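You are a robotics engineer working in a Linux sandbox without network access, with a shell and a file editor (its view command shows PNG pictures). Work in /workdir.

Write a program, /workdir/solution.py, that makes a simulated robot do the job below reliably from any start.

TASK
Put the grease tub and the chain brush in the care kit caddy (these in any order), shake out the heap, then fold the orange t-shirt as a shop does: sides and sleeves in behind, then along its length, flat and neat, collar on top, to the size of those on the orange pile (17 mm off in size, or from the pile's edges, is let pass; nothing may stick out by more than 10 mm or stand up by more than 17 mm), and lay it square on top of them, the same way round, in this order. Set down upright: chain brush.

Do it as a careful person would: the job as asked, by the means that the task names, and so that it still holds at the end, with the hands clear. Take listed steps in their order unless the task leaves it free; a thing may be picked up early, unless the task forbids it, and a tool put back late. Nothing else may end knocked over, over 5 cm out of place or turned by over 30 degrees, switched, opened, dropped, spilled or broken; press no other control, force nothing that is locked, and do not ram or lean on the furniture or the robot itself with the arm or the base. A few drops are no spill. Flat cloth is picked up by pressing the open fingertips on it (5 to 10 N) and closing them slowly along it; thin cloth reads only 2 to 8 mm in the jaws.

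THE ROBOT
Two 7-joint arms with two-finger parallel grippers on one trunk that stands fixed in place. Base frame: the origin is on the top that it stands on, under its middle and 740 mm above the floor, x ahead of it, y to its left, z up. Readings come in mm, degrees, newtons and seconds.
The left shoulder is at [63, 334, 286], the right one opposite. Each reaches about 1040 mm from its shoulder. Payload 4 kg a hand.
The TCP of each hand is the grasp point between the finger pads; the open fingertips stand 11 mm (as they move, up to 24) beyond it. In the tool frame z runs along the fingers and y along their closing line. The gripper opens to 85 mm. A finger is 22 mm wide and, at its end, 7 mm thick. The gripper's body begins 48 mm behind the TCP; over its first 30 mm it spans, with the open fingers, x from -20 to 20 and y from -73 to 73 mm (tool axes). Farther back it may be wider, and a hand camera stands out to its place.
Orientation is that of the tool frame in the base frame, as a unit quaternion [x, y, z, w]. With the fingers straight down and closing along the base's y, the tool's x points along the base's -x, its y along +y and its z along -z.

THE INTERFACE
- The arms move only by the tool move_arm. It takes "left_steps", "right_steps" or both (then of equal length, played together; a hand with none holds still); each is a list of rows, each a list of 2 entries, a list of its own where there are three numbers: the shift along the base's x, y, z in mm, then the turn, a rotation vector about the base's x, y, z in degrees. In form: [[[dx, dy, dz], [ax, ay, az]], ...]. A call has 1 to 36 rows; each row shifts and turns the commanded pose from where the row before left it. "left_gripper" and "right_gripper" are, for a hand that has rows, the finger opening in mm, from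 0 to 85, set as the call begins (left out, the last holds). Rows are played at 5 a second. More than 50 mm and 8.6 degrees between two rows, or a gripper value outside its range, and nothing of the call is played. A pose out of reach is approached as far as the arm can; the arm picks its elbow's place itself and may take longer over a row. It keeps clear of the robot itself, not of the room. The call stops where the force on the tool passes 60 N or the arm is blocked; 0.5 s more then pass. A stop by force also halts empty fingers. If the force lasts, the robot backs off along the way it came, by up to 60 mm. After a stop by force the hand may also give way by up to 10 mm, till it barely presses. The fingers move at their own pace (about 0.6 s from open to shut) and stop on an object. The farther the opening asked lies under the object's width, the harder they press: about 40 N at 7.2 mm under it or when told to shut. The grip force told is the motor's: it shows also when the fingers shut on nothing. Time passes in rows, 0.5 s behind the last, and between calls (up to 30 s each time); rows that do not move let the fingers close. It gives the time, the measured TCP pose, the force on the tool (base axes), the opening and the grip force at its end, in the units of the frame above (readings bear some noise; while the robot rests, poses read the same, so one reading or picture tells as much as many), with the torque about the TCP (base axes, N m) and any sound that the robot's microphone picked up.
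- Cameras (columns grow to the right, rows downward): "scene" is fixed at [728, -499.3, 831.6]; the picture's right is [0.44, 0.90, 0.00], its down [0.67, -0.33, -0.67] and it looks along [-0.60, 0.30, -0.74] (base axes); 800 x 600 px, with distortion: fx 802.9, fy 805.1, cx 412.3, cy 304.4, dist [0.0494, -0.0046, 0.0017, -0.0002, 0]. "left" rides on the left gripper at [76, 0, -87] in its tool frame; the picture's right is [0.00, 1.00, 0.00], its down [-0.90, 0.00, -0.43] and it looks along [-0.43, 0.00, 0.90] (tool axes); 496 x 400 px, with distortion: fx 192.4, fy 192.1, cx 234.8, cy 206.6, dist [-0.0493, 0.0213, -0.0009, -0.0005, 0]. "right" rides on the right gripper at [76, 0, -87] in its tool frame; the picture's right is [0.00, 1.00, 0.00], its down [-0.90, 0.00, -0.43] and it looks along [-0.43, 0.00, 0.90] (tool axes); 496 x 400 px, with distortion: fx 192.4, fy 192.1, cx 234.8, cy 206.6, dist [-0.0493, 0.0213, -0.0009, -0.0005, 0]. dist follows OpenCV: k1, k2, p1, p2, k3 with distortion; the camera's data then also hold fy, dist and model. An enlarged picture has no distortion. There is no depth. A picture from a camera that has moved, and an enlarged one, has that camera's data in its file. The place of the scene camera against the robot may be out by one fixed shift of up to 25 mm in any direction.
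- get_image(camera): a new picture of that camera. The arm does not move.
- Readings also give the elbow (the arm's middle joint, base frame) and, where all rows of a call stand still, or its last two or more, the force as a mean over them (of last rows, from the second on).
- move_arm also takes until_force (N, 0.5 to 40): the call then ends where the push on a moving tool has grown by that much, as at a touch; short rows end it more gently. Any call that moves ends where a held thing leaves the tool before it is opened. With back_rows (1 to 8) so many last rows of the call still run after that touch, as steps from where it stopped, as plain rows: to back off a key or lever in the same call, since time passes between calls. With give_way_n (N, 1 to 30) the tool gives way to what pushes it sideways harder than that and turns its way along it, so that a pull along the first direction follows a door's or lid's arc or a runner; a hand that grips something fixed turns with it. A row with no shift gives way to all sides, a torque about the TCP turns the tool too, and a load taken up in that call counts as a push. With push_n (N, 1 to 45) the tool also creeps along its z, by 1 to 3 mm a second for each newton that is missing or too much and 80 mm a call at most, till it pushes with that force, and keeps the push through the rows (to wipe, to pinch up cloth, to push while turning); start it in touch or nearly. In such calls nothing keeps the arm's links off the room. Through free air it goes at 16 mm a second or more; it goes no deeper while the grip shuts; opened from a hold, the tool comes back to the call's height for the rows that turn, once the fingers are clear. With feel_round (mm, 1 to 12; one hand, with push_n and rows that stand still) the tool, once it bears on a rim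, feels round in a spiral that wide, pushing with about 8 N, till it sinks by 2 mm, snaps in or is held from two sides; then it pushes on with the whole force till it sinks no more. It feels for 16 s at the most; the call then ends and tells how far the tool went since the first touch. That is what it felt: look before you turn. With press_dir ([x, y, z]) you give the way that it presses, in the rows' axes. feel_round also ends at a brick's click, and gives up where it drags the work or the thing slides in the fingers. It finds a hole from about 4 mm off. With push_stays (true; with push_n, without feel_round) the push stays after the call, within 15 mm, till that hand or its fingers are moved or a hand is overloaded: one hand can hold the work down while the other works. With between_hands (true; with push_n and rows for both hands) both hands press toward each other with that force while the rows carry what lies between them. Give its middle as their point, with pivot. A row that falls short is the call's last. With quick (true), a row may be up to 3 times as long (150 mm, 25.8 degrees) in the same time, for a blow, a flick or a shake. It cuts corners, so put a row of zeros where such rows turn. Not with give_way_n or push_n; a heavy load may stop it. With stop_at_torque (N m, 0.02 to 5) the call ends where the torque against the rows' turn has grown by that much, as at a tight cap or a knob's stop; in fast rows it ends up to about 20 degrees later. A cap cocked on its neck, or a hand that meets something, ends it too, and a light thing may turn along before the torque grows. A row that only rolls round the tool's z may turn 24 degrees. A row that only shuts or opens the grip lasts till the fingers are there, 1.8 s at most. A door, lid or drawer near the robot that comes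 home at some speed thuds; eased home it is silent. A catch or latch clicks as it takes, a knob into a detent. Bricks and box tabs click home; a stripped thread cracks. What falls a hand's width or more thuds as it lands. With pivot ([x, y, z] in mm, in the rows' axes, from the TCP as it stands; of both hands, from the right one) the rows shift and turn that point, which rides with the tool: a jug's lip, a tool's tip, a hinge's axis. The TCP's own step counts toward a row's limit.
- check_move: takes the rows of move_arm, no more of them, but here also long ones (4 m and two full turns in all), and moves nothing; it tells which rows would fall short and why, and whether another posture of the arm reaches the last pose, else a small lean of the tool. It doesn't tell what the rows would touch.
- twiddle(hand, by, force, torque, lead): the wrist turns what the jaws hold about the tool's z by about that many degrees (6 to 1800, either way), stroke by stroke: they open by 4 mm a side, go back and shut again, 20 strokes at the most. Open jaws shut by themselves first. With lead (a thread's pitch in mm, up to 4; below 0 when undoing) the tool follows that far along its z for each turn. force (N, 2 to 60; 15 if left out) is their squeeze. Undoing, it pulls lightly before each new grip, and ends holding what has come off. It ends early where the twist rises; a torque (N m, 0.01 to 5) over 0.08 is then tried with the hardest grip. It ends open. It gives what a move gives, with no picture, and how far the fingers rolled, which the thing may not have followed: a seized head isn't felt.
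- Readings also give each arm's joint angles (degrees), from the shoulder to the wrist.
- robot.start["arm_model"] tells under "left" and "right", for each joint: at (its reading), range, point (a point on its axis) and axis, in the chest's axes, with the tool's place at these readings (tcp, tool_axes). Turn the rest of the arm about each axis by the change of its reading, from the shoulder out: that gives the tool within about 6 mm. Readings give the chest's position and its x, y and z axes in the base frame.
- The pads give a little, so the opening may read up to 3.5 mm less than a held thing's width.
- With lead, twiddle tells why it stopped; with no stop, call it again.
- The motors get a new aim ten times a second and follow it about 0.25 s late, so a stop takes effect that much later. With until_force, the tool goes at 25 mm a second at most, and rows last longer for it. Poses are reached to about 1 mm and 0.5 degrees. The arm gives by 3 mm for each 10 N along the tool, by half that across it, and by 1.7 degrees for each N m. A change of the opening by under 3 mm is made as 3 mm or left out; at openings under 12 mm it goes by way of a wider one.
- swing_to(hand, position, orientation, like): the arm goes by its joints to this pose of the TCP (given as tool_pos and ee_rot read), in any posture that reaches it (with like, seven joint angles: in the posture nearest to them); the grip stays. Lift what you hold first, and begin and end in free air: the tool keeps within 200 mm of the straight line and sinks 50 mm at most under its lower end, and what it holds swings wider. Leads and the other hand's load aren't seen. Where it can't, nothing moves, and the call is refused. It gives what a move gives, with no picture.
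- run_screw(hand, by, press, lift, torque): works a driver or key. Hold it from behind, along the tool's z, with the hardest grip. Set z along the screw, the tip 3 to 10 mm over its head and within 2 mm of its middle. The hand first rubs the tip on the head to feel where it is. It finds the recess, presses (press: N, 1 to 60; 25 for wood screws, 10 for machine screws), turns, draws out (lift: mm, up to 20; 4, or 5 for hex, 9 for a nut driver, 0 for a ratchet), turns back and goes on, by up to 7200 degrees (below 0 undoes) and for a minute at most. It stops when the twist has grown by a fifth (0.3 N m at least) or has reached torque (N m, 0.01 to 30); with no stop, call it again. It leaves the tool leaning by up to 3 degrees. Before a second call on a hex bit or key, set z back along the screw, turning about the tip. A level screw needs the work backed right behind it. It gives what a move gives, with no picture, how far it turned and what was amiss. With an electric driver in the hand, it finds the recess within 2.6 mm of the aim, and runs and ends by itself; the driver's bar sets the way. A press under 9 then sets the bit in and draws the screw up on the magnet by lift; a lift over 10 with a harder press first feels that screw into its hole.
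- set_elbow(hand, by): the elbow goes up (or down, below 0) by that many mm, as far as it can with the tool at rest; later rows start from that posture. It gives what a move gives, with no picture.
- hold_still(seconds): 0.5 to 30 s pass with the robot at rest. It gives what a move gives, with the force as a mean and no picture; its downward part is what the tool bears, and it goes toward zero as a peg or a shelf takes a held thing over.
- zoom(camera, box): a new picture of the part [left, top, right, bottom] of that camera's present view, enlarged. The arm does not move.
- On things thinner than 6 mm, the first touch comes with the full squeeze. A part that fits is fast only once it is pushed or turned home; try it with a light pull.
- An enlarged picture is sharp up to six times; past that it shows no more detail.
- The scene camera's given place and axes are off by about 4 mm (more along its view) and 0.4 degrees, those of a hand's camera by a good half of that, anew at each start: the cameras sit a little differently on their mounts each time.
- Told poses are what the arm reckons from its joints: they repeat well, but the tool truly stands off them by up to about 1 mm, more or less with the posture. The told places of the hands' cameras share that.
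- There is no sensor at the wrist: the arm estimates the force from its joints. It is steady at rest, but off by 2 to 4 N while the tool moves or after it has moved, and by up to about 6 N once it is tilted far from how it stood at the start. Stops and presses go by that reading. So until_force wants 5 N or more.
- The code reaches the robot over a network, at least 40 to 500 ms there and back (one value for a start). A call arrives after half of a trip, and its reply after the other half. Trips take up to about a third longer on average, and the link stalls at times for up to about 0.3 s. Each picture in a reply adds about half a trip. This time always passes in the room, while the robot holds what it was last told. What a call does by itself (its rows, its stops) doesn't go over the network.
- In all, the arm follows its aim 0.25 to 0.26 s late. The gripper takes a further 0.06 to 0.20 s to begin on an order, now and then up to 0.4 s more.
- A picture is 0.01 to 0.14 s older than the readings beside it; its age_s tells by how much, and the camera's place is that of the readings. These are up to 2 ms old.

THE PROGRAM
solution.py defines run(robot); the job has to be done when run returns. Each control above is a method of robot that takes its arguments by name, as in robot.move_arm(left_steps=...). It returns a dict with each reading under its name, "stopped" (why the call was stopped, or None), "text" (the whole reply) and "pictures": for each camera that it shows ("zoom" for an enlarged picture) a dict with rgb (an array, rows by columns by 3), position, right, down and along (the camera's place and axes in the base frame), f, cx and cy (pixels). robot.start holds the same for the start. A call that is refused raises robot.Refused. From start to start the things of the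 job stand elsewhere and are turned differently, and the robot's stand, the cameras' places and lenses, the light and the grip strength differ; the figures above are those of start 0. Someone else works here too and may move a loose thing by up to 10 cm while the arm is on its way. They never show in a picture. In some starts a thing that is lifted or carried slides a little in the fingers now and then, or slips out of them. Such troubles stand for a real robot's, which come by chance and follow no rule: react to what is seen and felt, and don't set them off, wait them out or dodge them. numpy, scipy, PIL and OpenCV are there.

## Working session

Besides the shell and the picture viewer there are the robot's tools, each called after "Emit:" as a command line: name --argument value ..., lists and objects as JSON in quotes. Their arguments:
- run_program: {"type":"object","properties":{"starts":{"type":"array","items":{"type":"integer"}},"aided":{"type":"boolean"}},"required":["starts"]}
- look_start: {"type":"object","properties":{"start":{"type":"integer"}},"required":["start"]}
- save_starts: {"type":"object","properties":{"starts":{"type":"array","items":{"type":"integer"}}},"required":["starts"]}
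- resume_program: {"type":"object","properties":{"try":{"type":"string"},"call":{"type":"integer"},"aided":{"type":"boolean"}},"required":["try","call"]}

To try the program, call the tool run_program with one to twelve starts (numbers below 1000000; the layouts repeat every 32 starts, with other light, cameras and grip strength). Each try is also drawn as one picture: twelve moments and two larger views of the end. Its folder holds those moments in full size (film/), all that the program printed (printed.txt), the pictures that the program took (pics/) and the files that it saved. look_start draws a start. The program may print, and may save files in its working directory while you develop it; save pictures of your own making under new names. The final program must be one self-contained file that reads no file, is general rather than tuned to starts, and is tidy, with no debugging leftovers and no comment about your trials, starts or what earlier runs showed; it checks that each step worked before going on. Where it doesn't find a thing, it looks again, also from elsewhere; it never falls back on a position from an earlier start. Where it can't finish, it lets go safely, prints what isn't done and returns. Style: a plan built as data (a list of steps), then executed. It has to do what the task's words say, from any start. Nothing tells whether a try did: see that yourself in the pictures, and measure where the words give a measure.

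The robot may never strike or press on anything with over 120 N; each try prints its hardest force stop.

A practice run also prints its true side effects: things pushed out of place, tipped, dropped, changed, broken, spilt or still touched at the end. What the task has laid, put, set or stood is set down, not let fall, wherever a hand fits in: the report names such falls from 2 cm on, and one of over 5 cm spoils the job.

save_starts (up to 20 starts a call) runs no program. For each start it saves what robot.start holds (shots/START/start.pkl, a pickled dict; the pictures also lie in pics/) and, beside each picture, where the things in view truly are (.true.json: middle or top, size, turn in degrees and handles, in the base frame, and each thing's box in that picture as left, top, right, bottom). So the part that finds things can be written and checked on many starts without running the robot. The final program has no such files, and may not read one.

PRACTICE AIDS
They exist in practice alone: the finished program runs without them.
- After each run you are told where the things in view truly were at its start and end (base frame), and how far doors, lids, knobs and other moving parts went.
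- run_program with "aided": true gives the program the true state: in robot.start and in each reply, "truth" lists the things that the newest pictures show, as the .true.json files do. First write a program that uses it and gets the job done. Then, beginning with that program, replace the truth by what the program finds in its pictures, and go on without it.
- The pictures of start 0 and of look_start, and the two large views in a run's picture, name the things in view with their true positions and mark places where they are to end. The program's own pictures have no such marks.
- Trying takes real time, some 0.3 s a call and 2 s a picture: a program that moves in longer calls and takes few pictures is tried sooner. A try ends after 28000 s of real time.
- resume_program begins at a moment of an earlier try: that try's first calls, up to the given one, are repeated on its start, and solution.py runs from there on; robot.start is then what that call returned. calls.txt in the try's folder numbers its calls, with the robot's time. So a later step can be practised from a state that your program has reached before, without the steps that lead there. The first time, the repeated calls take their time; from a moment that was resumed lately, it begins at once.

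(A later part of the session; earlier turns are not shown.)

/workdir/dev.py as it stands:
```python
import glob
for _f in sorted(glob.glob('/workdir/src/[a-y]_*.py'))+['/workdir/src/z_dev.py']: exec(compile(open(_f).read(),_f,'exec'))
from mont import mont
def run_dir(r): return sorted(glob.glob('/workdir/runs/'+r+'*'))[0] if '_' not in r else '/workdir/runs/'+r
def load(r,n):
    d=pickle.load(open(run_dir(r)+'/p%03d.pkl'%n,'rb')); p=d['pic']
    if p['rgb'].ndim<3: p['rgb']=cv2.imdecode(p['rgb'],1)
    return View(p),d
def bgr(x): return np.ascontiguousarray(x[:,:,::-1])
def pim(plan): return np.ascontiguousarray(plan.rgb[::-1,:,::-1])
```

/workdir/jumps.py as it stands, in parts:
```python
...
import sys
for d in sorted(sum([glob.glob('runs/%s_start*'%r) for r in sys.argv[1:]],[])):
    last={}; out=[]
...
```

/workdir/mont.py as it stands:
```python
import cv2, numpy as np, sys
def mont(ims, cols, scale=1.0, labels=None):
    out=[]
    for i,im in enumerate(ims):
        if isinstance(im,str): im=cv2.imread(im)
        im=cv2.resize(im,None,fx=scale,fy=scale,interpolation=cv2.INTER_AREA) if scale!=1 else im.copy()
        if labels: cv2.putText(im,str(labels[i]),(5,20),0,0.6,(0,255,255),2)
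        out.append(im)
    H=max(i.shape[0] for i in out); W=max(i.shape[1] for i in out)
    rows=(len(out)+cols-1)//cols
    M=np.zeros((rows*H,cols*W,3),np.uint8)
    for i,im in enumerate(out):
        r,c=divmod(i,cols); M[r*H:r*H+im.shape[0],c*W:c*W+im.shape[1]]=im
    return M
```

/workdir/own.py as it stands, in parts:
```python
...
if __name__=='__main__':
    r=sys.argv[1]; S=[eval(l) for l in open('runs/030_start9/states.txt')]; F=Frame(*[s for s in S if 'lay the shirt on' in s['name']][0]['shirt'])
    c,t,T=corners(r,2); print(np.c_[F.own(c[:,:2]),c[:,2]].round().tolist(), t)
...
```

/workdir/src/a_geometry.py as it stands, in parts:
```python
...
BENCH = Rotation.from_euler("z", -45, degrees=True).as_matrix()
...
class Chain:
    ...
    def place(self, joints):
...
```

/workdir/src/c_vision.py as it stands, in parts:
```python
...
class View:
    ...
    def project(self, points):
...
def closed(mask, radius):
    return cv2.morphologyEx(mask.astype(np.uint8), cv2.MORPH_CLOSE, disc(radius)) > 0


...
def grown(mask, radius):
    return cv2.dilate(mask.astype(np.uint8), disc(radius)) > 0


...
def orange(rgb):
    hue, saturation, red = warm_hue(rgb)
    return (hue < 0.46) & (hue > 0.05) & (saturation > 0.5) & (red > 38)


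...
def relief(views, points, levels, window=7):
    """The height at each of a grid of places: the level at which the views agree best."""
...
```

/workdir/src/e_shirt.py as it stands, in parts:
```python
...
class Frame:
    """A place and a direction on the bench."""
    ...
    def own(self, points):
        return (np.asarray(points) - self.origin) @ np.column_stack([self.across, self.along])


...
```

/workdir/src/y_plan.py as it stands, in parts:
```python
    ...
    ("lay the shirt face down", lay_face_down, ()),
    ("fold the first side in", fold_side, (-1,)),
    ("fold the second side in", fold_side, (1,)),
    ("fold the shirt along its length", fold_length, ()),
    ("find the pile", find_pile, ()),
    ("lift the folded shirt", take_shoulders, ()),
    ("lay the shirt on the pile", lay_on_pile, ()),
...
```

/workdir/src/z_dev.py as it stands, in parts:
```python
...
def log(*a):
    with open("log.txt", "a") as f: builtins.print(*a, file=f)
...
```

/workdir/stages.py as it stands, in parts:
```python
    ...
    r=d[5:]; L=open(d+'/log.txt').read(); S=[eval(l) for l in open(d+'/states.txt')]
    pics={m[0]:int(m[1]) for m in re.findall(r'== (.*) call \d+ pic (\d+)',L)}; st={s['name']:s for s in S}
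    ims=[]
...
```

Emit:
run_program --starts '[0,1,2,3,4,8,9,13,14,16,18,20]' --aided true

```text
start 0: the program ran to its end; ended at 343 s after 157 calls; force stops 0; side effects: club tee is still touched; picture: runs/053_start0/film.png
truly, at the start (base frame, mm): grease tub middle [244.0, -254.0, 19.0], turned -53.0 degrees; care kit caddy top [268.0, -436.0, 4.0], turned -45.0 degrees; chain brush middle [182.0, -317.0, 18.0], turned -50.0 degrees; orange t-shirt middle [267.0, 55.0, 22.0], its own corners (two of the hem, then the upper outer ends) [[224.0, 89.0, 3.0], [274.0, 54.0, 2.0], [227.0, -3.0, 1.0], [350.0, 146.0, 2.0]], the middle of its top edge [320.0, 30.0, 2.0], 22% lying open; yellow polishing cloth middle [482.0, -190.0, 16.0], its own corners [[506.0, -205.0, 1.0], [440.0, -266.0, 1.0], [548.0, -249.0, 48.0], [583.0, -112.0, 1.0]], 27% lying open; care kit caddy middle [299.0, -405.0, 11.0], turned -45.0 degrees; wash bottle middle [329.0, -170.0, 49.0], turned -45.0 degrees; oil bottle middle [285.0, -214.0, 44.0], turned -45.0 degrees; bottle cap middle [142.0, -357.0, 10.0], turned -45.0 degrees; bottle cap middle [108.0, -391.0, 10.0], turned -45.0 degrees
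truly, at the end (base frame, mm): grease tub middle [315.0, -427.0, 23.0], turned -54.0 degrees; care kit caddy top [266.0, -435.0, 4.0], turned -46.0 degrees; chain brush middle [234.0, -430.0, 22.0], turned -52.0 degrees; orange t-shirt middle [-218.0, 253.0, 62.0], its own corners (two of the hem, then the upper outer ends) [[-98.0, 373.0, 2.0], [-88.0, 171.0, 5.0], [-267.0, 234.0, 78.0], [-272.0, 266.0, 91.0]], the middle of its top edge [-206.0, 304.0, 98.0], 33% lying open; folded orange t-shirt middle [-243.0, 289.0, 52.0], turned -61.0 degrees; folded orange t-shirt middle [-231.0, 289.0, 31.0], turned -60.0 degrees
TROUBLE put the chain brush in the caddy stopped in row 7 (right hand): the held thing left the tool; the commanded pose is now the measured one
TROUBLE lay the shirt on the pile a pose was out of reach

start 1: the program ran to its end; ended at 322 s after 148 calls; force stops 0; side effects: club tee is still touched; picture: runs/053_start1/film.png
truly, at the start (base frame, mm): grease tub middle [354.0, -359.0, 19.0], turned -55.0 degrees; care kit caddy top [375.0, -542.0, 4.0], turned -45.0 degrees; chain brush middle [296.0, -424.0, 18.0], turned -60.0 degrees; orange t-shirt middle [402.0, -88.0, 22.0], its own corners (two of the hem, then the upper outer ends) [[354.0, -59.0, 3.0], [409.0, -89.0, 2.0], [368.0, -150.0, 1.0], [473.0, 12.0, 2.0]], the middle of its top edge [457.0, -107.0, 2.0], 22% lying open; care kit caddy middle [405.0, -511.0, 11.0], turned -45.0 degrees; oil bottle middle [391.0, -320.0, 44.0], turned -45.0 degrees; bottle cap middle [248.0, -463.0, 10.0], turned -45.0 degrees; wash bottle middle [435.0, -276.0, 49.0], turned -45.0 degrees; bottle cap middle [214.0, -497.0, 10.0], turned -45.0 degrees; yellow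 polishing cloth middle [588.0, -296.0, 16.0], its own corners [[612.0, -311.0, 1.0], [546.0, -372.0, 1.0], [654.0, -355.0, 48.0], [689.0, -218.0, 1.0]], 27% lying open
truly, at the end (base frame, mm): grease tub middle [424.0, -533.0, 23.0], turned -55.0 degrees; chain brush middle [340.0, -539.0, 22.0], turned -61.0 degrees; orange t-shirt middle [-206.0, 63.0, 79.0], its own corners (two of the hem, then the upper outer ends) [[-164.0, 119.0, 68.0], [-140.0, 74.0, 70.0], [-204.0, 113.0, 76.0], [-154.0, 49.0, 76.0]], the middle of its top edge [-111.0, 125.0, 75.0], 27% lying open; folded orange t-shirt middle [-187.0, 80.0, 52.0], turned -54.0 degrees; folded orange t-shirt middle [-174.0, 80.0, 31.0], turned -53.0 degrees; folded orange t-shirt middle [-181.0, 80.0, 10.0], turned -55.0 degrees
TROUBLE lay the shirt on the pile a pose was out of reach

start 2: the program ran to its end; ended at 309 s after 144 calls; force stops 0; side effects: club tee is still touched; picture: runs/053_start2/film.png
truly, at the start (base frame, mm): grease tub middle [289.0, -304.0, 19.0], turned -46.0 degrees; care kit caddy top [304.0, -471.0, 4.0], turned -45.0 degrees; chain brush middle [212.0, -334.0, 18.0], turned -53.0 degrees; orange t-shirt middle [325.0, 12.0, 22.0], its own corners (two of the hem, then the upper outer ends) [[270.0, 20.0, 3.0], [331.0, 15.0, 2.0], [319.0, -58.0, 1.0], [350.0, 133.0, 2.0]], the middle of its top edge [382.0, 17.0, 2.0], 22% lying open; care kit caddy middle [334.0, -441.0, 11.0], turned -45.0 degrees; wash bottle middle [364.0, -206.0, 49.0], turned -45.0 degrees; yellow polishing cloth middle [517.0, -226.0, 16.0], its own corners [[541.0, -240.0, 1.0], [475.0, -301.0, 1.0], [583.0, -285.0, 48.0], [618.0, -148.0, 1.0]], 27%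 lying open; oil bottle middle [320.0, -250.0, 44.0], turned -45.0 degrees; bottle cap middle [177.0, -392.0, 10.0], turned -45.0 degrees
truly, at the end (base frame, mm): grease tub middle [354.0, -465.0, 23.0], turned -38.0 degrees; care kit caddy top [304.0, -471.0, 4.0], turned -45.0 degrees; chain brush middle [270.0, -469.0, 22.0], turned -54.0 degrees; orange t-shirt middle [-175.0, 194.0, 81.0], its own corners (two of the hem, then the upper outer ends) [[-121.0, 241.0, 70.0], [-106.0, 195.0, 65.0], [-168.0, 230.0, 79.0], [-154.0, 215.0, 93.0]], the middle of its top edge [-67.0, 218.0, 67.0], 25% lying open; folded orange t-shirt middle [-156.0, 198.0, 52.0], turned -70.0 degrees; folded orange t-shirt middle [-148.0, 201.0, 31.0], turned -68.0 degrees; folded orange t-shirt middle [-158.0, 205.0, 10.0], turned -71.0 degrees
TROUBLE lay the shirt on the pile a pose was out of reach

start 3: the program ran to its end; ended at 356 s after 148 calls; force stops 0; side effects: none; picture: runs/053_start3/film.png
truly, at the start (base frame, mm): grease tub middle [246.0, -273.0, 19.0], turned -40.0 degrees; care kit caddy top [268.0, -436.0, 4.0], turned -45.0 degrees; chain brush middle [191.0, -323.0, 18.0], turned -43.0 degrees; orange t-shirt middle [372.0, 0.0, 22.0], its own corners (two of the hem, then the upper outer ends) [[321.0, 22.0, 3.0], [379.0, 0.0, 2.0], [347.0, -66.0, 1.0], [429.0, 109.0, 2.0]], the middle of its top edge [429.0, -11.0, 2.0], 22% lying open; care kit caddy middle [299.0, -405.0, 11.0], turned -45.0 degrees; yellow polishing cloth middle [482.0, -190.0, 16.0], its own corners [[506.0, -205.0, 1.0], [440.0, -266.0, 1.0], [548.0, -249.0, 48.0], [583.0, -112.0, 1.0]], 27% lying open; wash bottle middle [329.0, -170.0,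 49.0], turned -45.0 degrees; oil bottle middle [285.0, -214.0, 44.0], turned -45.0 degrees; bottle cap middle [142.0, -357.0, 10.0], turned -45.0 degrees; bottle cap middle [108.0, -391.0, 10.0], turned -45.0 degrees
truly, at the end (base frame, mm): grease tub middle [322.0, -429.0, 23.0], turned -40.0 degrees; care kit caddy top [268.0, -436.0, 4.0], turned -45.0 degrees; chain brush middle [236.0, -432.0, 22.0], turned -46.0 degrees; orange t-shirt middle [-222.0, 164.0, 49.0], its own corners (two of the hem, then the upper outer ends) [[-198.0, 295.0, 65.0], [-338.0, 142.0, 70.0], [-201.0, 175.0, 55.0], [-186.0, 148.0, 41.0]], the middle of its top edge [-122.0, 139.0, 14.0], 25% lying open; folded orange t-shirt middle [-245.0, 288.0, 52.0], turned -78.0 degrees; folded orange t-shirt middle [-229.0, 278.0, 31.0], turned -69.0 degrees; folded orange t-shirt middle [-213.0, 236.0, 10.0], turned -43.0 degrees
TROUBLE lay the shirt on the pile a pose was out of reach

start 4: the program ran to its end; ended at 382 s after 185 calls; force stops 0; side effects: none; picture: runs/053_start4/film.png
truly, at the start (base frame, mm): grease tub middle [284.0, -301.0, 19.0], turned -38.0 degrees; care kit caddy top [304.0, -471.0, 4.0], turned -45.0 degrees; chain brush middle [210.0, -347.0, 18.0], turned -47.0 degrees; orange t-shirt middle [338.0, 0.0, 22.0], its own corners (two of the hem, then the upper outer ends) [[293.0, 32.0, 3.0], [346.0, 0.0, 2.0], [302.0, -59.0, 1.0], [416.0, 96.0, 2.0]], the middle of its top edge [392.0, -21.0, 2.0], 22% lying open; care kit caddy middle [334.0, -441.0, 11.0], turned -45.0 degrees; wash bottle middle [364.0, -206.0, 49.0], turned -45.0 degrees; yellow polishing cloth middle [517.0, -226.0, 16.0], its own corners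 [[541.0, -240.0, 1.0], [475.0, -301.0, 1.0], [583.0, -285.0, 48.0], [618.0, -148.0, 1.0]], 27% lying open; oil bottle middle [320.0, -250.0, 44.0], turned -45.0 degrees
truly, at the end (base frame, mm): grease tub middle [352.0, -460.0, 23.0], turned -37.0 degrees; care kit caddy top [304.0, -471.0, 4.0], turned -45.0 degrees; chain brush middle [269.0, -464.0, 22.0], turned -48.0 degrees; orange t-shirt middle [-252.0, 95.0, 75.0], its own corners (two of the hem, then the upper outer ends) [[-224.0, 172.0, 67.0], [-178.0, 133.0, 70.0], [-274.0, 127.0, 68.0], [-214.0, 108.0, 88.0]], the middle of its top edge [-158.0, 169.0, 64.0], 28% lying open; folded orange t-shirt middle [-234.0, 119.0, 52.0], turned -43.0 degrees; folded orange t-shirt middle [-226.0, 128.0, 31.0], turned -42.0 degrees; folded orange t-shirt middle [-233.0, 125.0, 10.0], turned -45.0 degrees; wash bottle middle [364.0, -206.0, 49.0], turned -45.0 degrees; oil bottle middle [320.0, -250.0, 44.0], turned -45.0 degrees

start 8: the program ran to its end; ended at 374 s after 178 calls; force stops 0; side effects: none; picture: runs/053_start8/film.png
truly, at the start (base frame, mm): grease tub middle [302.0, -320.0, 19.0], turned -44.0 degrees; care kit caddy top [339.0, -507.0, 4.0], turned -45.0 degrees; chain brush middle [260.0, -393.0, 18.0], turned -39.0 degrees; orange t-shirt middle [348.0, -29.0, 22.0], its own corners (two of the hem, then the upper outer ends) [[299.0, -3.0, 3.0], [355.0, -29.0, 2.0], [319.0, -93.0, 1.0], [412.0, 76.0, 2.0]], the middle of its top edge [404.0, -44.0, 2.0], 22% lying open; care kit caddy middle [370.0, -476.0, 11.0], turned -45.0 degrees; oil bottle middle [356.0, -285.0, 44.0], turned -45.0 degrees; yellow polishing cloth middle [553.0, -261.0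, 16.0], its own corners [[576.0, -275.0, 1.0], [511.0, -337.0, 1.0], [618.0, -320.0, 48.0], [653.0, -183.0, 1.0]], 27% lying open; wash bottle middle [400.0, -241.0, 49.0], turned -45.0 degrees; bottle cap middle [213.0, -428.0, 10.0], turned -45.0 degrees; bottle cap middle [179.0, -462.0, 10.0], turned -45.0 degrees
truly, at the end (base frame, mm): grease tub middle [387.0, -501.0, 23.0], turned -44.0 degrees; care kit caddy top [339.0, -507.0, 4.0], turned -45.0 degrees; chain brush middle [303.0, -508.0, 22.0], turned -39.0 degrees; orange t-shirt middle [-249.0, 93.0, 73.0], its own corners (two of the hem, then the upper outer ends) [[-190.0, 157.0, 76.0], [-233.0, 163.0, 64.0], [-228.0, 82.0, 81.0], [-254.0, 65.0, 78.0]], the middle of its top edge [-173.0, 116.0, 86.0], 25% lying open; folded orange t-shirt middle [-191.0, 121.0, 52.0], turned -70.0 degrees; folded orange t-shirt middle [-184.0, 123.0, 31.0], turned -69.0 degrees; folded orange t-shirt middle [-193.0, 127.0, 10.0], turned -71.0 degrees; wash bottle middle [400.0, -241.0, 49.0], turned -45.0 degrees; oil bottle middle [356.0, -285.0, 44.0], turned -45.0 degrees

start 9: the program ran to its end; ended at 343 s after 184 calls; force stops 0; side effects: none; picture: runs/053_start9/film.png
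truly, at the start (base frame, mm): grease tub middle [285.0, -294.0, 19.0], turned -27.0 degrees; care kit caddy top [304.0, -471.0, 4.0], turned -45.0 degrees; chain brush middle [216.0, -347.0, 18.0], turned -57.0 degrees; orange t-shirt middle [384.0, -10.0, 22.0], its own corners (two of the hem, then the upper outer ends) [[329.0, -1.0, 3.0], [391.0, -8.0, 2.0], [376.0, -80.0, 1.0], [412.0, 110.0, 2.0]], the middle of its top edge [442.0, -7.0, 2.0], 22% lying open; care kit caddy middle [334.0, -441.0, 11.0], turned -45.0 degrees; wash bottle middle [364.0, -206.0, 49.0], turned -45.0 degrees; yellow polishing cloth middle [517.0, -226.0, 16.0], its own corners [[541.0, -240.0, 1.0], [475.0, -301.0, 1.0], [583.0, -285.0, 48.0], [618.0, -148.0, 1.0]], 27% lying open; oil bottle middle [320.0, -250.0, 44.0], turned -45.0 degrees
truly, at the end (base frame, mm): grease tub middle [354.0, -462.0, 23.0], turned -27.0 degrees; care kit caddy top [304.0, -471.0, 4.0], turned -45.0 degrees; chain brush middle [269.0, -468.0, 22.0], turned -57.0 degrees; orange t-shirt middle [-249.0, 214.0, 64.0], its own corners (two of the hem, then the upper outer ends) [[-201.0, 297.0, 64.0], [-205.0, 284.0, 64.0], [-157.0, 185.0, 47.0], [-240.0, 195.0, 53.0]], the middle of its top edge [-180.0, 298.0, 74.0], 26% lying open; folded orange t-shirt middle [-242.0, 303.0, 52.0], turned -106.0 degrees; folded orange t-shirt middle [-229.0, 274.0, 20.0], turned -86.0 degrees; folded orange t-shirt middle [-219.0, 223.0, 10.0], turned -59.0 degrees; wash bottle middle [366.0, -210.0, 49.0], turned -44.0 degrees; oil bottle middle [320.0, -250.0, 44.0], turned -45.0 degrees

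start 13: the program ran to its end; ended at 230 s after 97 calls; force stops 0; side effects: club tee is still touched; picture: runs/053_start13/film.png
truly, at the start (base frame, mm): grease tub middle [274.0, -300.0, 19.0], turned -55.0 degrees; care kit caddy top [304.0, -471.0, 4.0], turned -45.0 degrees; chain brush middle [239.0, -363.0, 18.0], turned -43.0 degrees; orange t-shirt middle [337.0, 16.0, 22.0], its own corners (two of the hem, then the upper outer ends) [[290.0, 47.0, 3.0], [344.0, 16.0, 2.0], [301.0, -44.0, 1.0], [411.0, 115.0, 2.0]], the middle of its top edge [391.0, -4.0, 2.0], 22% lying open; wash bottle middle [364.0, -206.0, 49.0], turned -45.0 degrees; care kit caddy middle [335.0, -440.0, 11.0], turned -45.0 degrees; yellow polishing cloth middle [517.0, -225.0, 16.0], its own corners [[541.0, -240.0, 1.0], [476.0, -301.0, 1.0], [583.0, -285.0, 48.0], [618.0, -147.0, 1.0]], 27% lying open; oil bottle middle [320.0, -250.0, 44.0], turned -45.0 degrees
truly, at the end (base frame, mm): grease tub middle [352.0, -463.0, 23.0], turned -55.0 degrees; care kit caddy top [304.0, -471.0, 4.0], turned -45.0 degrees; chain brush middle [266.0, -470.0, 22.0], turned -45.0 degrees; orange t-shirt middle [273.0, -56.0, 13.0], its own corners (two of the hem, then the upper outer ends) [[289.0, -121.0, 24.0], [328.0, -94.0, 16.0], [252.0, -104.0, 16.0], [312.0, -67.0, 7.0]], the middle of its top edge [346.0, -153.0, 2.0], 27% lying open; wash bottle middle [364.0, -206.0, 49.0], turned -45.0 degrees; oil bottle middle [320.0, -250.0, 44.0], turned -45.0 degrees; yellow polishing cloth middle [517.0, -225.0, 16.0], its own corners [[541.0, -240.0, 1.0], [476.0, -301.0, 1.0], [583.0, -285.0, 48.0], [618.0, -147.0, 1.0]], 27% lying open; bottle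 cap middle [178.0, -392.0, 10.0], turned -45.0 degrees; care kit caddy middle [335.0, -440.0, 11.0], turned -45.0 degrees; bottle cap middle [144.0, -426.0, 10.0], turned -45.0 degrees
TROUBLE fold the shirt along its length the cloth has slipped from the fingers

start 14: the program ran to its end; ended at 356 s after 188 calls; force stops 0; side effects: none; picture: runs/053_start14/film.png
truly, at the start (base frame, mm): grease tub middle [279.0, -288.0, 19.0], turned -41.0 degrees; care kit caddy top [304.0, -471.0, 4.0], turned -45.0 degrees; chain brush middle [218.0, -325.0, 18.0], turned -41.0 degrees; orange t-shirt middle [394.0, -35.0, 22.0], its own corners (two of the hem, then the upper outer ends) [[345.0, -7.0, 3.0], [401.0, -35.0, 2.0], [362.0, -98.0, 1.0], [462.0, 68.0, 2.0]], the middle of its top edge [449.0, -52.0, 2.0], 22% lying open; yellow polishing cloth middle [517.0, -225.0, 16.0], its own corners [[541.0, -240.0, 1.0], [476.0, -301.0, 1.0], [583.0, -285.0, 48.0], [618.0, -147.0, 1.0]], 27% lying open; care kit caddy middle [335.0, -440.0, 11.0], turned -45.0 degrees; wash bottle middle [364.0, -206.0, 49.0], turned -45.0 degrees; oil bottle middle [320.0, -250.0, 44.0], turned -45.0 degrees; bottle cap middle [178.0, -392.0, 10.0], turned -45.0 degrees; bottle cap middle [144.0, -426.0, 10.0], turned -45.0 degrees
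truly, at the end (base frame, mm): grease tub middle [358.0, -465.0, 23.0], turned -42.0 degrees; care kit caddy top [304.0, -471.0, 4.0], turned -45.0 degrees; chain brush middle [272.0, -471.0, 22.0], turned -41.0 degrees; orange t-shirt middle [-215.0, 100.0, 77.0], its own corners (two of the hem, then the upper outer ends) [[-174.0, 162.0, 66.0], [-167.0, 115.0, 66.0], [-207.0, 153.0, 75.0], [-242.0, 99.0, 79.0]], the middle of its top edge [-133.0, 174.0, 66.0], 25% lying open; folded orange t-shirt middle [-202.0, 112.0, 52.0], turned -47.0 degrees; folded orange t-shirt middle [-193.0, 118.0, 31.0], turned -46.0 degrees; folded orange t-shirt middle [-200.0, 116.0, 10.0], turned -48.0 degrees; wash bottle middle [364.0, -206.0, 49.0], turned -45.0 degrees; oil bottle middle [320.0, -250.0, 44.0], turned -45.0 degrees
TROUBLE put the grease tub in the caddy the fingers met something on their way to the grease tub

start 16: the program ran to its end; ended at 301 s after 145 calls; force stops 0; side effects: club tee is still touched; picture: runs/053_start16/film.png
truly, at the start (base frame, mm): grease tub middle [251.0, -258.0, 19.0], turned -53.0 degrees; care kit caddy top [268.0, -436.0, 4.0], turned -45.0 degrees; chain brush middle [195.0, -305.0, 18.0], turned -58.0 degrees; orange t-shirt middle [290.0, 35.0, 22.0], its own corners (two of the hem, then the upper outer ends) [[249.0, 72.0, 3.0], [297.0, 33.0, 2.0], [247.0, -20.0, 1.0], [378.0, 121.0, 1.0]], the middle of its top edge [341.0, 7.0, 2.0], 22% lying open; care kit caddy middle [299.0, -405.0, 11.0], turned -45.0 degrees; wash bottle middle [329.0, -170.0, 49.0], turned -45.0 degrees; yellow polishing cloth middle [482.0, -190.0, 16.0], its own corners [[506.0, -205.0, 1.0], [440.0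, -266.0, 1.0], [548.0, -249.0, 48.0], [583.0, -112.0, 1.0]], 27% lying open; oil bottle middle [285.0, -214.0, 44.0], turned -45.0 degrees; bottle cap middle [142.0, -357.0, 10.0], turned -45.0 degrees
truly, at the end (base frame, mm): grease tub middle [322.0, -430.0, 23.0], turned -54.0 degrees; care kit caddy top [268.0, -436.0, 4.0], turned -45.0 degrees; chain brush middle [240.0, -435.0, 22.0], turned -58.0 degrees; orange t-shirt middle [-208.0, 211.0, 81.0], its own corners (two of the hem, then the upper outer ends) [[-160.0, 286.0, 64.0], [-148.0, 170.0, 74.0], [-200.0, 239.0, 68.0], [-159.0, 211.0, 76.0]], the middle of its top edge [-138.0, 257.0, 90.0], 24% lying open; folded orange t-shirt middle [-193.0, 210.0, 52.0], turned -54.0 degrees; folded orange t-shirt middle [-179.0, 210.0, 31.0], turned -53.0 degrees; folded orange t-shirt middle [-187.0, 210.0, 10.0], turned -56.0 degrees
TROUBLE lay the shirt on the pile a pose was out of reach

start 18: the program ran to its end; ended at 348 s after 145 calls; force stops 0; side effects: club tee is still touched; picture: runs/053_start18/film.png
truly, at the start (base frame, mm): grease tub middle [323.0, -334.0, 19.0], turned -40.0 degrees; care kit caddy top [339.0, -507.0, 4.0], turned -45.0 degrees; chain brush middle [261.0, -370.0, 18.0], turned -47.0 degrees; orange t-shirt middle [352.0, -18.0, 22.0], its own corners (two of the hem, then the upper outer ends) [[296.0, -20.0, 3.0], [358.0, -14.0, 2.0], [358.0, -88.0, 1.0], [355.0, 105.0, 2.0]], the middle of its top edge [408.0, -3.0, 2.0], 22% lying open; care kit caddy middle [370.0, -476.0, 11.0], turned -45.0 degrees; oil bottle middle [356.0, -285.0, 44.0], turned -45.0 degrees; wash bottle middle [400.0, -241.0, 49.0], turned -45.0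 degrees; yellow polishing cloth middle [553.0, -261.0, 16.0], its own corners [[577.0, -275.0, 1.0], [511.0, -337.0, 1.0], [618.0, -320.0, 48.0], [653.0, -183.0, 1.0]], 27% lying open; bottle cap middle [213.0, -428.0, 10.0], turned -45.0 degrees; bottle cap middle [179.0, -462.0, 10.0], turned -45.0 degrees
truly, at the end (base frame, mm): grease tub middle [388.0, -500.0, 23.0], turned -40.0 degrees; care kit caddy top [339.0, -507.0, 4.0], turned -45.0 degrees; chain brush middle [302.0, -509.0, 22.0], turned -47.0 degrees; orange t-shirt middle [-213.0, 148.0, 84.0], its own corners (two of the hem, then the upper outer ends) [[-138.0, 201.0, 68.0], [-206.0, 81.0, 66.0], [-204.0, 136.0, 77.0], [-165.0, 105.0, 70.0]], the middle of its top edge [-109.0, 174.0, 80.0], 24% lying open; folded orange t-shirt middle [-185.0, 147.0, 52.0], turned -70.0 degrees; folded orange t-shirt middle [-178.0, 149.0, 31.0], turned -69.0 degrees; folded orange t-shirt middle [-187.0, 153.0, 10.0], turned -72.0 degrees
TROUBLE lay the shirt on the pile a pose was out of reach

start 20: the program ran to its end; ended at 350 s after 139 calls; force stops 0; side effects: club tee is still touched; picture: runs/053_start20/film.png
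truly, at the start (base frame, mm): grease tub middle [259.0, -289.0, 19.0], turned -45.0 degrees; care kit caddy top [304.0, -471.0, 4.0], turned -45.0 degrees; chain brush middle [218.0, -342.0, 18.0], turned -44.0 degrees; orange t-shirt middle [358.0, 22.0, 22.0], its own corners (two of the hem, then the upper outer ends) [[302.0, 24.0, 3.0], [364.0, 26.0, 2.0], [360.0, -48.0, 1.0], [369.0, 145.0, 2.0]], the middle of its top edge [414.0, 34.0, 2.0], 22% lying open; care kit caddy middle [334.0, -441.0, 11.0], turned -45.0 degrees; wash bottle middle [364.0, -206.0, 49.0], turned -45.0 degrees; yellow polishing cloth middle [517.0, -226.0, 16.0], its own corners [[541.0, -240.0, 1.0], [475.0, -301.0, 1.0], [583.0, -285.0, 48.0], [618.0, -148.0, 1.0]], 27% lying open; oil bottle middle [320.0, -250.0, 44.0], turned -45.0 degrees; bottle cap middle [177.0, -392.0, 10.0], turned -45.0 degrees; bottle cap middle [144.0, -426.0, 10.0], turned -45.0 degrees
truly, at the end (base frame, mm): grease tub middle [354.0, -462.0, 23.0], turned -46.0 degrees; care kit caddy top [304.0, -471.0, 4.0], turned -45.0 degrees; chain brush middle [271.0, -466.0, 22.0], turned -45.0 degrees; orange t-shirt middle [-222.0, 175.0, 81.0], its own corners (two of the hem, then the upper outer ends) [[-190.0, 245.0, 66.0], [-142.0, 226.0, 66.0], [-233.0, 178.0, 72.0], [-222.0, 201.0, 74.0]], the middle of its top edge [-169.0, 227.0, 87.0], 26% lying open; folded orange t-shirt middle [-204.0, 201.0, 52.0], turned -34.0 degrees; folded orange t-shirt middle [-200.0, 213.0, 31.0], turned -33.0 degrees; folded orange t-shirt middle [-207.0, 212.0, 10.0], turned -36.0 degrees
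TROUBLE lay the shirt on the pile a pose was out of reach
```

```bash
cd /workdir; for s in 0 1 2 3 16 18 20; do echo "-- $s $(grep -a '^variant\|^shoulders\|^pile' runs/053_start$s/log.txt | tr '\n' ' ' | cut -c1-170)"; grep -a -v "pic " runs/053_start$s/log.txt | tail -5 | head -4 | sed 's/ r *[0-9]* t[0-9.]*//; s/ F .*gap/ gap/' | cut -c1-190; done
```

```text
-- 0 variant hem -45 pile [-348.  137.] 74.6 1.4 shoulders [-87.  93.] -8.0 opening 57.0 fold -224.0 
#156 r  2 [-293, 71, 78, 164, -23, -6] e0.4 gap 40.1  sw-66 q 67 69 -75 85 66 54 -27 
   > right hand out of reach, approached as far as the arm can: row 1 (row 1: the arm would meet the other arm; short by 10.0 mm and 0.0 degrees)
#157 l  9 [-426, 119, 75, -195, 0, 0] e64.8 gap 39.5  sw12 q 167 21 -30 132 22 30 25 TIGHT {'other arm': (4, 9)}
#157 r  9 [-292, 72, 78, 164, -23, -6] e69.9 gap 40.1  sw-67 q 66 69 -75 85 66 54 -27 TIGHT {'other arm': (4, 9)}
-- 1 variant hem -55 pile [-174.   32.] 81.8 2.2 shoulders [-94.  87.] -11.0 opening 64.0 fold -236.0 
#147 r  2 [-111, -36, 80, 171, 0, -30] e1.1 gap 40.5  sw-56 q 61 63 -66 92 29 67 -3 TIGHT {'post': (7, 0)}
   > right hand out of reach, approached as far as the arm can: row 5 (row 5: the arm would meet the other arm; short by 11.0 mm and 0.0 degrees)
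#148 l 10 [-245, 38, 75, -188, 0, 0] e55.6 gap 39.6  sw0 q 147 14 0 139 0 25 86 TIGHT {'other arm': (0, 5)}
#148 r 10 [-105, 7, 81, 171, 0, -30] e56.2 gap 40.5  sw-58 q 58 65 -67 86 30 72 1 TIGHT {'post': (8, 0), 'other arm': (0, 5)}
-- 2 variant hem -45 pile [-208.  129.] 66.3 2.6 shoulders [-93.  95.] -11.0 opening 54.0 fold -236.0 
#143 r  2 [-158, 55, 79, 157, -15, -9] e2.0 gap 40.3  sw-40 q 61 49 -55 100 35 41 -15 
   > left hand out of reach, approached as far as the arm can: row 4 (row 4: joint 4 at its end (1 is at the shoulder); short by 10.0 mm and 0.0 degrees)
#144 l  9 [-283, 145, 77, -204, 7, 4] e56.1 gap 40.3  sw23 q 126 23 -61 144 36 37 29 TIGHT {'joints': (-10, 4)}
#144 r  9 [-140, 94, 79, 157, -16, -9] e54.9 gap 40.3  sw-42 q 56 51 -56 98 34 44 -9 
-- 3 variant hem -45 pile [-317.  123.] 91.1 2.3 shoulders [-87. 102.] -29.0 opening 36.0 fold -242.0 
#147 r  2 [-240, 75, 76, 181, -17, -5] e1.2 gap 40.0  sw-47 q 68 56 -59 89 48 47 -1 
   > right hand out of reach, approached as far as the arm can: row 4 (row 4: the arm would meet the other arm; short by 11.0 mm and 0.0 degrees)
#148 l  9 [-392, 118, 75, -179, 1, 0] e54.9 gap 40.3  sw9 q 165 18 -26 136 17 28 17 TIGHT {'other arm': (7, 9)}
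#148 r  9 [-241, 109, 75, 181, -17, -5] e56.2 gap 40.0  sw3 q 100 43 5 86 -27 42 59 TIGHT {'other arm': (7, 9)}
-- 16 variant hem -45 pile [-269.  125.] 81.3 1.4 shoulders [-82. 100.] -8.0 opening 57.0 fold -233.0 
#144 r  2 [-205, 65, 79, 171, -17, -17] e0.6 gap 40.5  sw-35 q 67 52 -44 87 14 47 18 
   > right hand out of reach, approached as far as the arm can: row 3 (row 3: the arm would meet the other arm; short by 10.0 mm and 0.0 degrees)
#145 l  9 [-341, 121, 75, -188, 0, 0] e55.8 gap 40.5  sw2 q 171 12 -9 143 5 24 48 TIGHT {'joints': (3, 4), 'other arm': (-17, 6)}
#145 r  9 [-202, 89, 80, 171, -17, -17] e59.2 gap 40.5  sw-35 q 66 53 -44 84 14 50 20 TIGHT {'other arm': (-17, 6)}
-- 18 variant hem -45 pile [-190.   70.] 65.5 1.6 shoulders [-104.   86.] -13.0 opening 52.0 fold -228.0 
#144 r  2 [-140, -5, 81, 156, -8, -29] e1.4 gap 40.4  sw-53 q 59 62 -64 90 26 62 -11 
   > left hand out of reach, approached as far as the arm can: row 3 (row 3: joint 4 at its end (1 is at the shoulder); short by 3.0 mm and 0.0 degrees)
#145 l  9 [-266, 87, 75, -205, 0, 0] e56.7 gap 40.0  sw11 q 123 15 -38 145 23 25 66 TIGHT {'joints': (-11, 4)}
#145 r  9 [-126, 25, 81, 156, -7, -29] e55.8 gap 40.4  sw-54 q 56 63 -63 87 26 65 -7 
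-- 20 variant hem -45 pile [-306.  101.] 101.5 1.5 shoulders [-117.   78.] -22.0 opening 43.0 fold -228.0 
#138 r  2 [-219, 70, 75, 191, -16, -9] e1.5 gap 39.6  sw-33 q 72 50 -44 89 24 43 27 
   > right hand out of reach, approached as far as the arm can: row 1 (row 1: the arm would meet the other arm; short by 8.0 mm and 0.0 degrees)
#139 l  9 [-374, 48, 75, -168, 0, 0] e64.2 gap 40.4  sw6 q 160 20 -16 131 12 29 25 TIGHT {'other arm': (-1, 4)}
#139 r  9 [-220, 73, 76, 191, -16, -9] e68.0 gap 39.6  sw-33 q 72 50 -44 88 24 44 28 TIGHT {'other arm': (-1, 4)}
```

```bash
cd /workdir && cat > st.py <<'E'
"st.py RUN scale which [starts] : the shirt before the named steps (in its own frame), and reliefs on the pile"
from dev import *
import sys,re
run_,sc,which=sys.argv[1],float(sys.argv[2]),sys.argv[3]
dirs=[d for d in sorted(glob.glob('runs/%s_start*'%run_),key=lambda d:int(d.split('start')[1])) if len(sys.argv)<5 or d.split('start')[1] in sys.argv[4:]]
def flat(v,F,x0,x1,y0,y1,z):
    X,Y=np.meshgrid(np.arange(x1,x0,-sc),np.arange(y1,y0,-sc)); P=F.place(X,Y)
    if np.ndim(z): z=cv2.resize(z,X.shape[::-1])
    px=v.project(np.dstack([P,z+0*X])).astype(np.float32); im=cv2.GaussianBlur(v.rgb,(0,0),0.4*sc); im=bgr(cv2.remap(im,px[...,0],px[...,1],cv2.INTER_LINEAR))
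    m=orange(im[:,:,::-1]); g=200/max(np.median(im[...,2][m]) if m.any() else 200,60)
    return np.clip(im*g,0,255).astype(np.uint8),(lambda x,y:(int((x1-x)/sc),int((y1-y)/sc)))
def truth(r,n,f):
    for m in range(n,0,-1):
        ts=[t for t in load(r,m)[1]['truth'] or [] if f(t)]
        if ts: return max(ts,key=lambda t:t['centre'][2])
rows=[]
for d in dirs:
    r=d[5:]; L=open(d+'/log.txt').read(); S=[eval(l.replace('np.float64','')) for l in open(d+'/states.txt')]
    pics={m[0]:int(m[1]) for m in re.findall(r'== (.*) call \d+ pic (\d+)',L)}; st={s['name']:s for s in S}
    ims=[]
    for key,name,box,z,k in (('a','fold the first side in',(-270,270,-470,30),6,0),('b','fold the second side in',(-130,270,-470,30),8,0),('c','fold the shirt along its length',(-130,130,-470,30),10,0),('d','lift the folded shirt',(-130,130,-270,30),16,2)):
        if key in which and name in pics and pics[name]+k:
            im,px=flat(load(r,pics[name]+k)[0],Frame(*st[name]['shirt']),*box,z)
            cv2.rectangle(im,px(92,-2),px(-92,-224),(255,255,0),1); ims.append(im)
    P=[int(x) for x in re.findall(r'^PILE (\d+)',L,re.M)]
    for n in ([P[0]] if P and 'e' in which else [])+([P[-1]] if len(P)>('e' in which) and 'f' in which else []):
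        t=truth(r,n,lambda t:t['name'].startswith('folded')); F=Frame((BENCH.T@t['centre'])[:2],135+t['yaw']); vs=[load(r,n+k)[0] for k in (0,2,4)]
        X,Y=np.meshgrid(np.arange(130,-130,-1.),np.arange(150,-150,-1.)); H=relief(vs,F.place(X,Y),np.arange(58,124,1.5)); Hs=ndimage.gaussian_filter(H,3)
        im,px=flat(vs[0],F,-130,130,-150,150,np.maximum(Hs,70)); m=ndimage.binary_fill_holes(closed(orange(im[:,:,::-1]),4)); inner=~grown(~m,8/sc); h=cv2.resize(H-62,m.shape[::-1])
        c=cv2.applyColorMap(np.clip(h*255/50,0,255).astype(np.uint8),cv2.COLORMAP_TURBO); c[~m]//=4
        s=truth(r,n+4,lambda t:t['name']=='orange t-shirt'); C=F.own(np.array([BENCH.T@c_ for c_ in s['corners']+[s['neck']]])[:,:2])
        print(r,n,'top',s['top_z']-62,'h50,95,99',np.percentile(h[inner],[50,95,99]).round(0),'corners+neck',C.round().astype(int).tolist())
        for i in (im,c): cv2.rectangle(i,px(94.5,114.5),px(-94.5,-114.5),(255,255,255),1); ims.append(i)
    if ims:
        h=max(i.shape[0] for i in ims); row=np.hstack([np.pad(i,((0,h-i.shape[0]),(0,2),(0,0))) for i in ims]); cv2.putText(row,r.split('start')[1],(3,16),0,0.6,(0,255,255),2); rows.append(row)
w=max(r.shape[1] for r in rows); h=max(r.shape[0] for r in rows); rows=[np.pad(r,((0,h+2-r.shape[0]),(0,w-r.shape[1]),(0,0))) for r in rows]
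n=max(1,min(len(rows),1900//w)); rows+=[rows[0]*0]*(-len(rows)%n)
cv2.imwrite('v/a.png',np.vstack([np.hstack(rows[i:i+n]) for i in range(0,len(rows),n)]))
E
python3 st.py 053 1.0 def 4 8 9 14; for s in 4 8 9 14; do echo "-- $s $(grep -a '^variant\|^shoulders\|^pile\|^pat' runs/053_start$s/log.txt | tr '\n' ' ' | cut -c1-300)"; done
```

```text
053_start4 31 top 46.0 h50,95,99 [29. 40. 42.] corners+neck [[-96, -114], [-89, 66], [92, 68], [95, -121], [-24, 86]]
053_start4 37 top 33.0 h50,95,99 [24. 30. 34.] corners+neck [[-96, -116], [-89, 76], [92, 68], [95, -121], [-21, 88]]
053_start8 30 top 71.0 h50,95,99 [30. 60. 60.] corners+neck [[-92, 58], [110, 32], [120, -63], [-47, -154], [-47, -3]]
053_start8 36 top 41.0 h50,95,99 [22. 30. 34.] corners+neck [[-88, 55], [119, 5], [17, -152], [-107, -73], [-11, 15]]
053_start9 30 top 41.0 h50,95,99 [ 8. 35. 38.] corners+neck [[-66, 163], [38, 9], [-103, -108], [-189, 47], [11, 56]]
053_start9 36 top 35.0 h50,95,99 [ 8. 30. 32.] corners+neck [[-69, 164], [37, 21], [-107, -109], [-192, 47], [12, 61]]
053_start14 33 top 55.0 h50,95,99 [38. 52. 53.] corners+neck [[-93, -84], [-86, 80], [79, 84], [81, -105], [-4, 92]]
053_start14 39 top 42.0 h50,95,99 [30. 38. 41.] corners+neck [[-92, -85], [-85, 79], [79, 85], [81, -109], [-2, 93]]
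-- 4 variant hem -55 pile [-254.   22.] 92.7 1.8 shoulders [-94.  88.] -15.0 opening 60.0 fold -233.0 pat [ -38. -172.] 43.0 pat [  -2. -177.] 40.0 pat [ -55. -140.] 39.0 pat [  26. -154.] 38.0 pat [-61. -43.] 38.0 pat [  43. -122.] 35.0 pat [ -74. -171.] 35.0 
-- 8 variant hem -55 pile [-174.   49.] 65.7 1.3 shoulders [-108.   83.] -35.0 opening 40.0 fold -242.0 pat [  11. -212.] 60.0 pat [   2. -176.] 60.0 pat [ -25. -212.] 56.0 pat [ -23. -150.] 54.0 pat [  60. -157.] 52.0 pat [ -45. -182.] 46.0 pat [  43. -189.] 44.0 
-- 9 variant hem -45 pile [-290.  107.] 74.5 1.4 shoulders [-79. 113.] -15.0 opening 50.0 fold -233.0 pat [ -58. -212.] 43.0 pat [  30. -137.] 38.0 pat [  49. -106.] 38.0 pat [  63. -160.] 37.0 pat [  29. -173.] 34.0 pat [  -2. -154.] 32.0 
-- 14 variant hem -45 pile [-222.   45.] 88.9 1.9 shoulders [-95.  81.] -5.0 opening 60.0 fold -230.0 pat [ -12. -166.] 54.0 pat [  31. -171.] 53.0 pat [ -37. -140.] 51.0 pat [  55. -144.] 50.0 pat [  65. -183.] 48.0 pat [   8. -136.] 47.0 pat [  46. -102.] 47.0 
```

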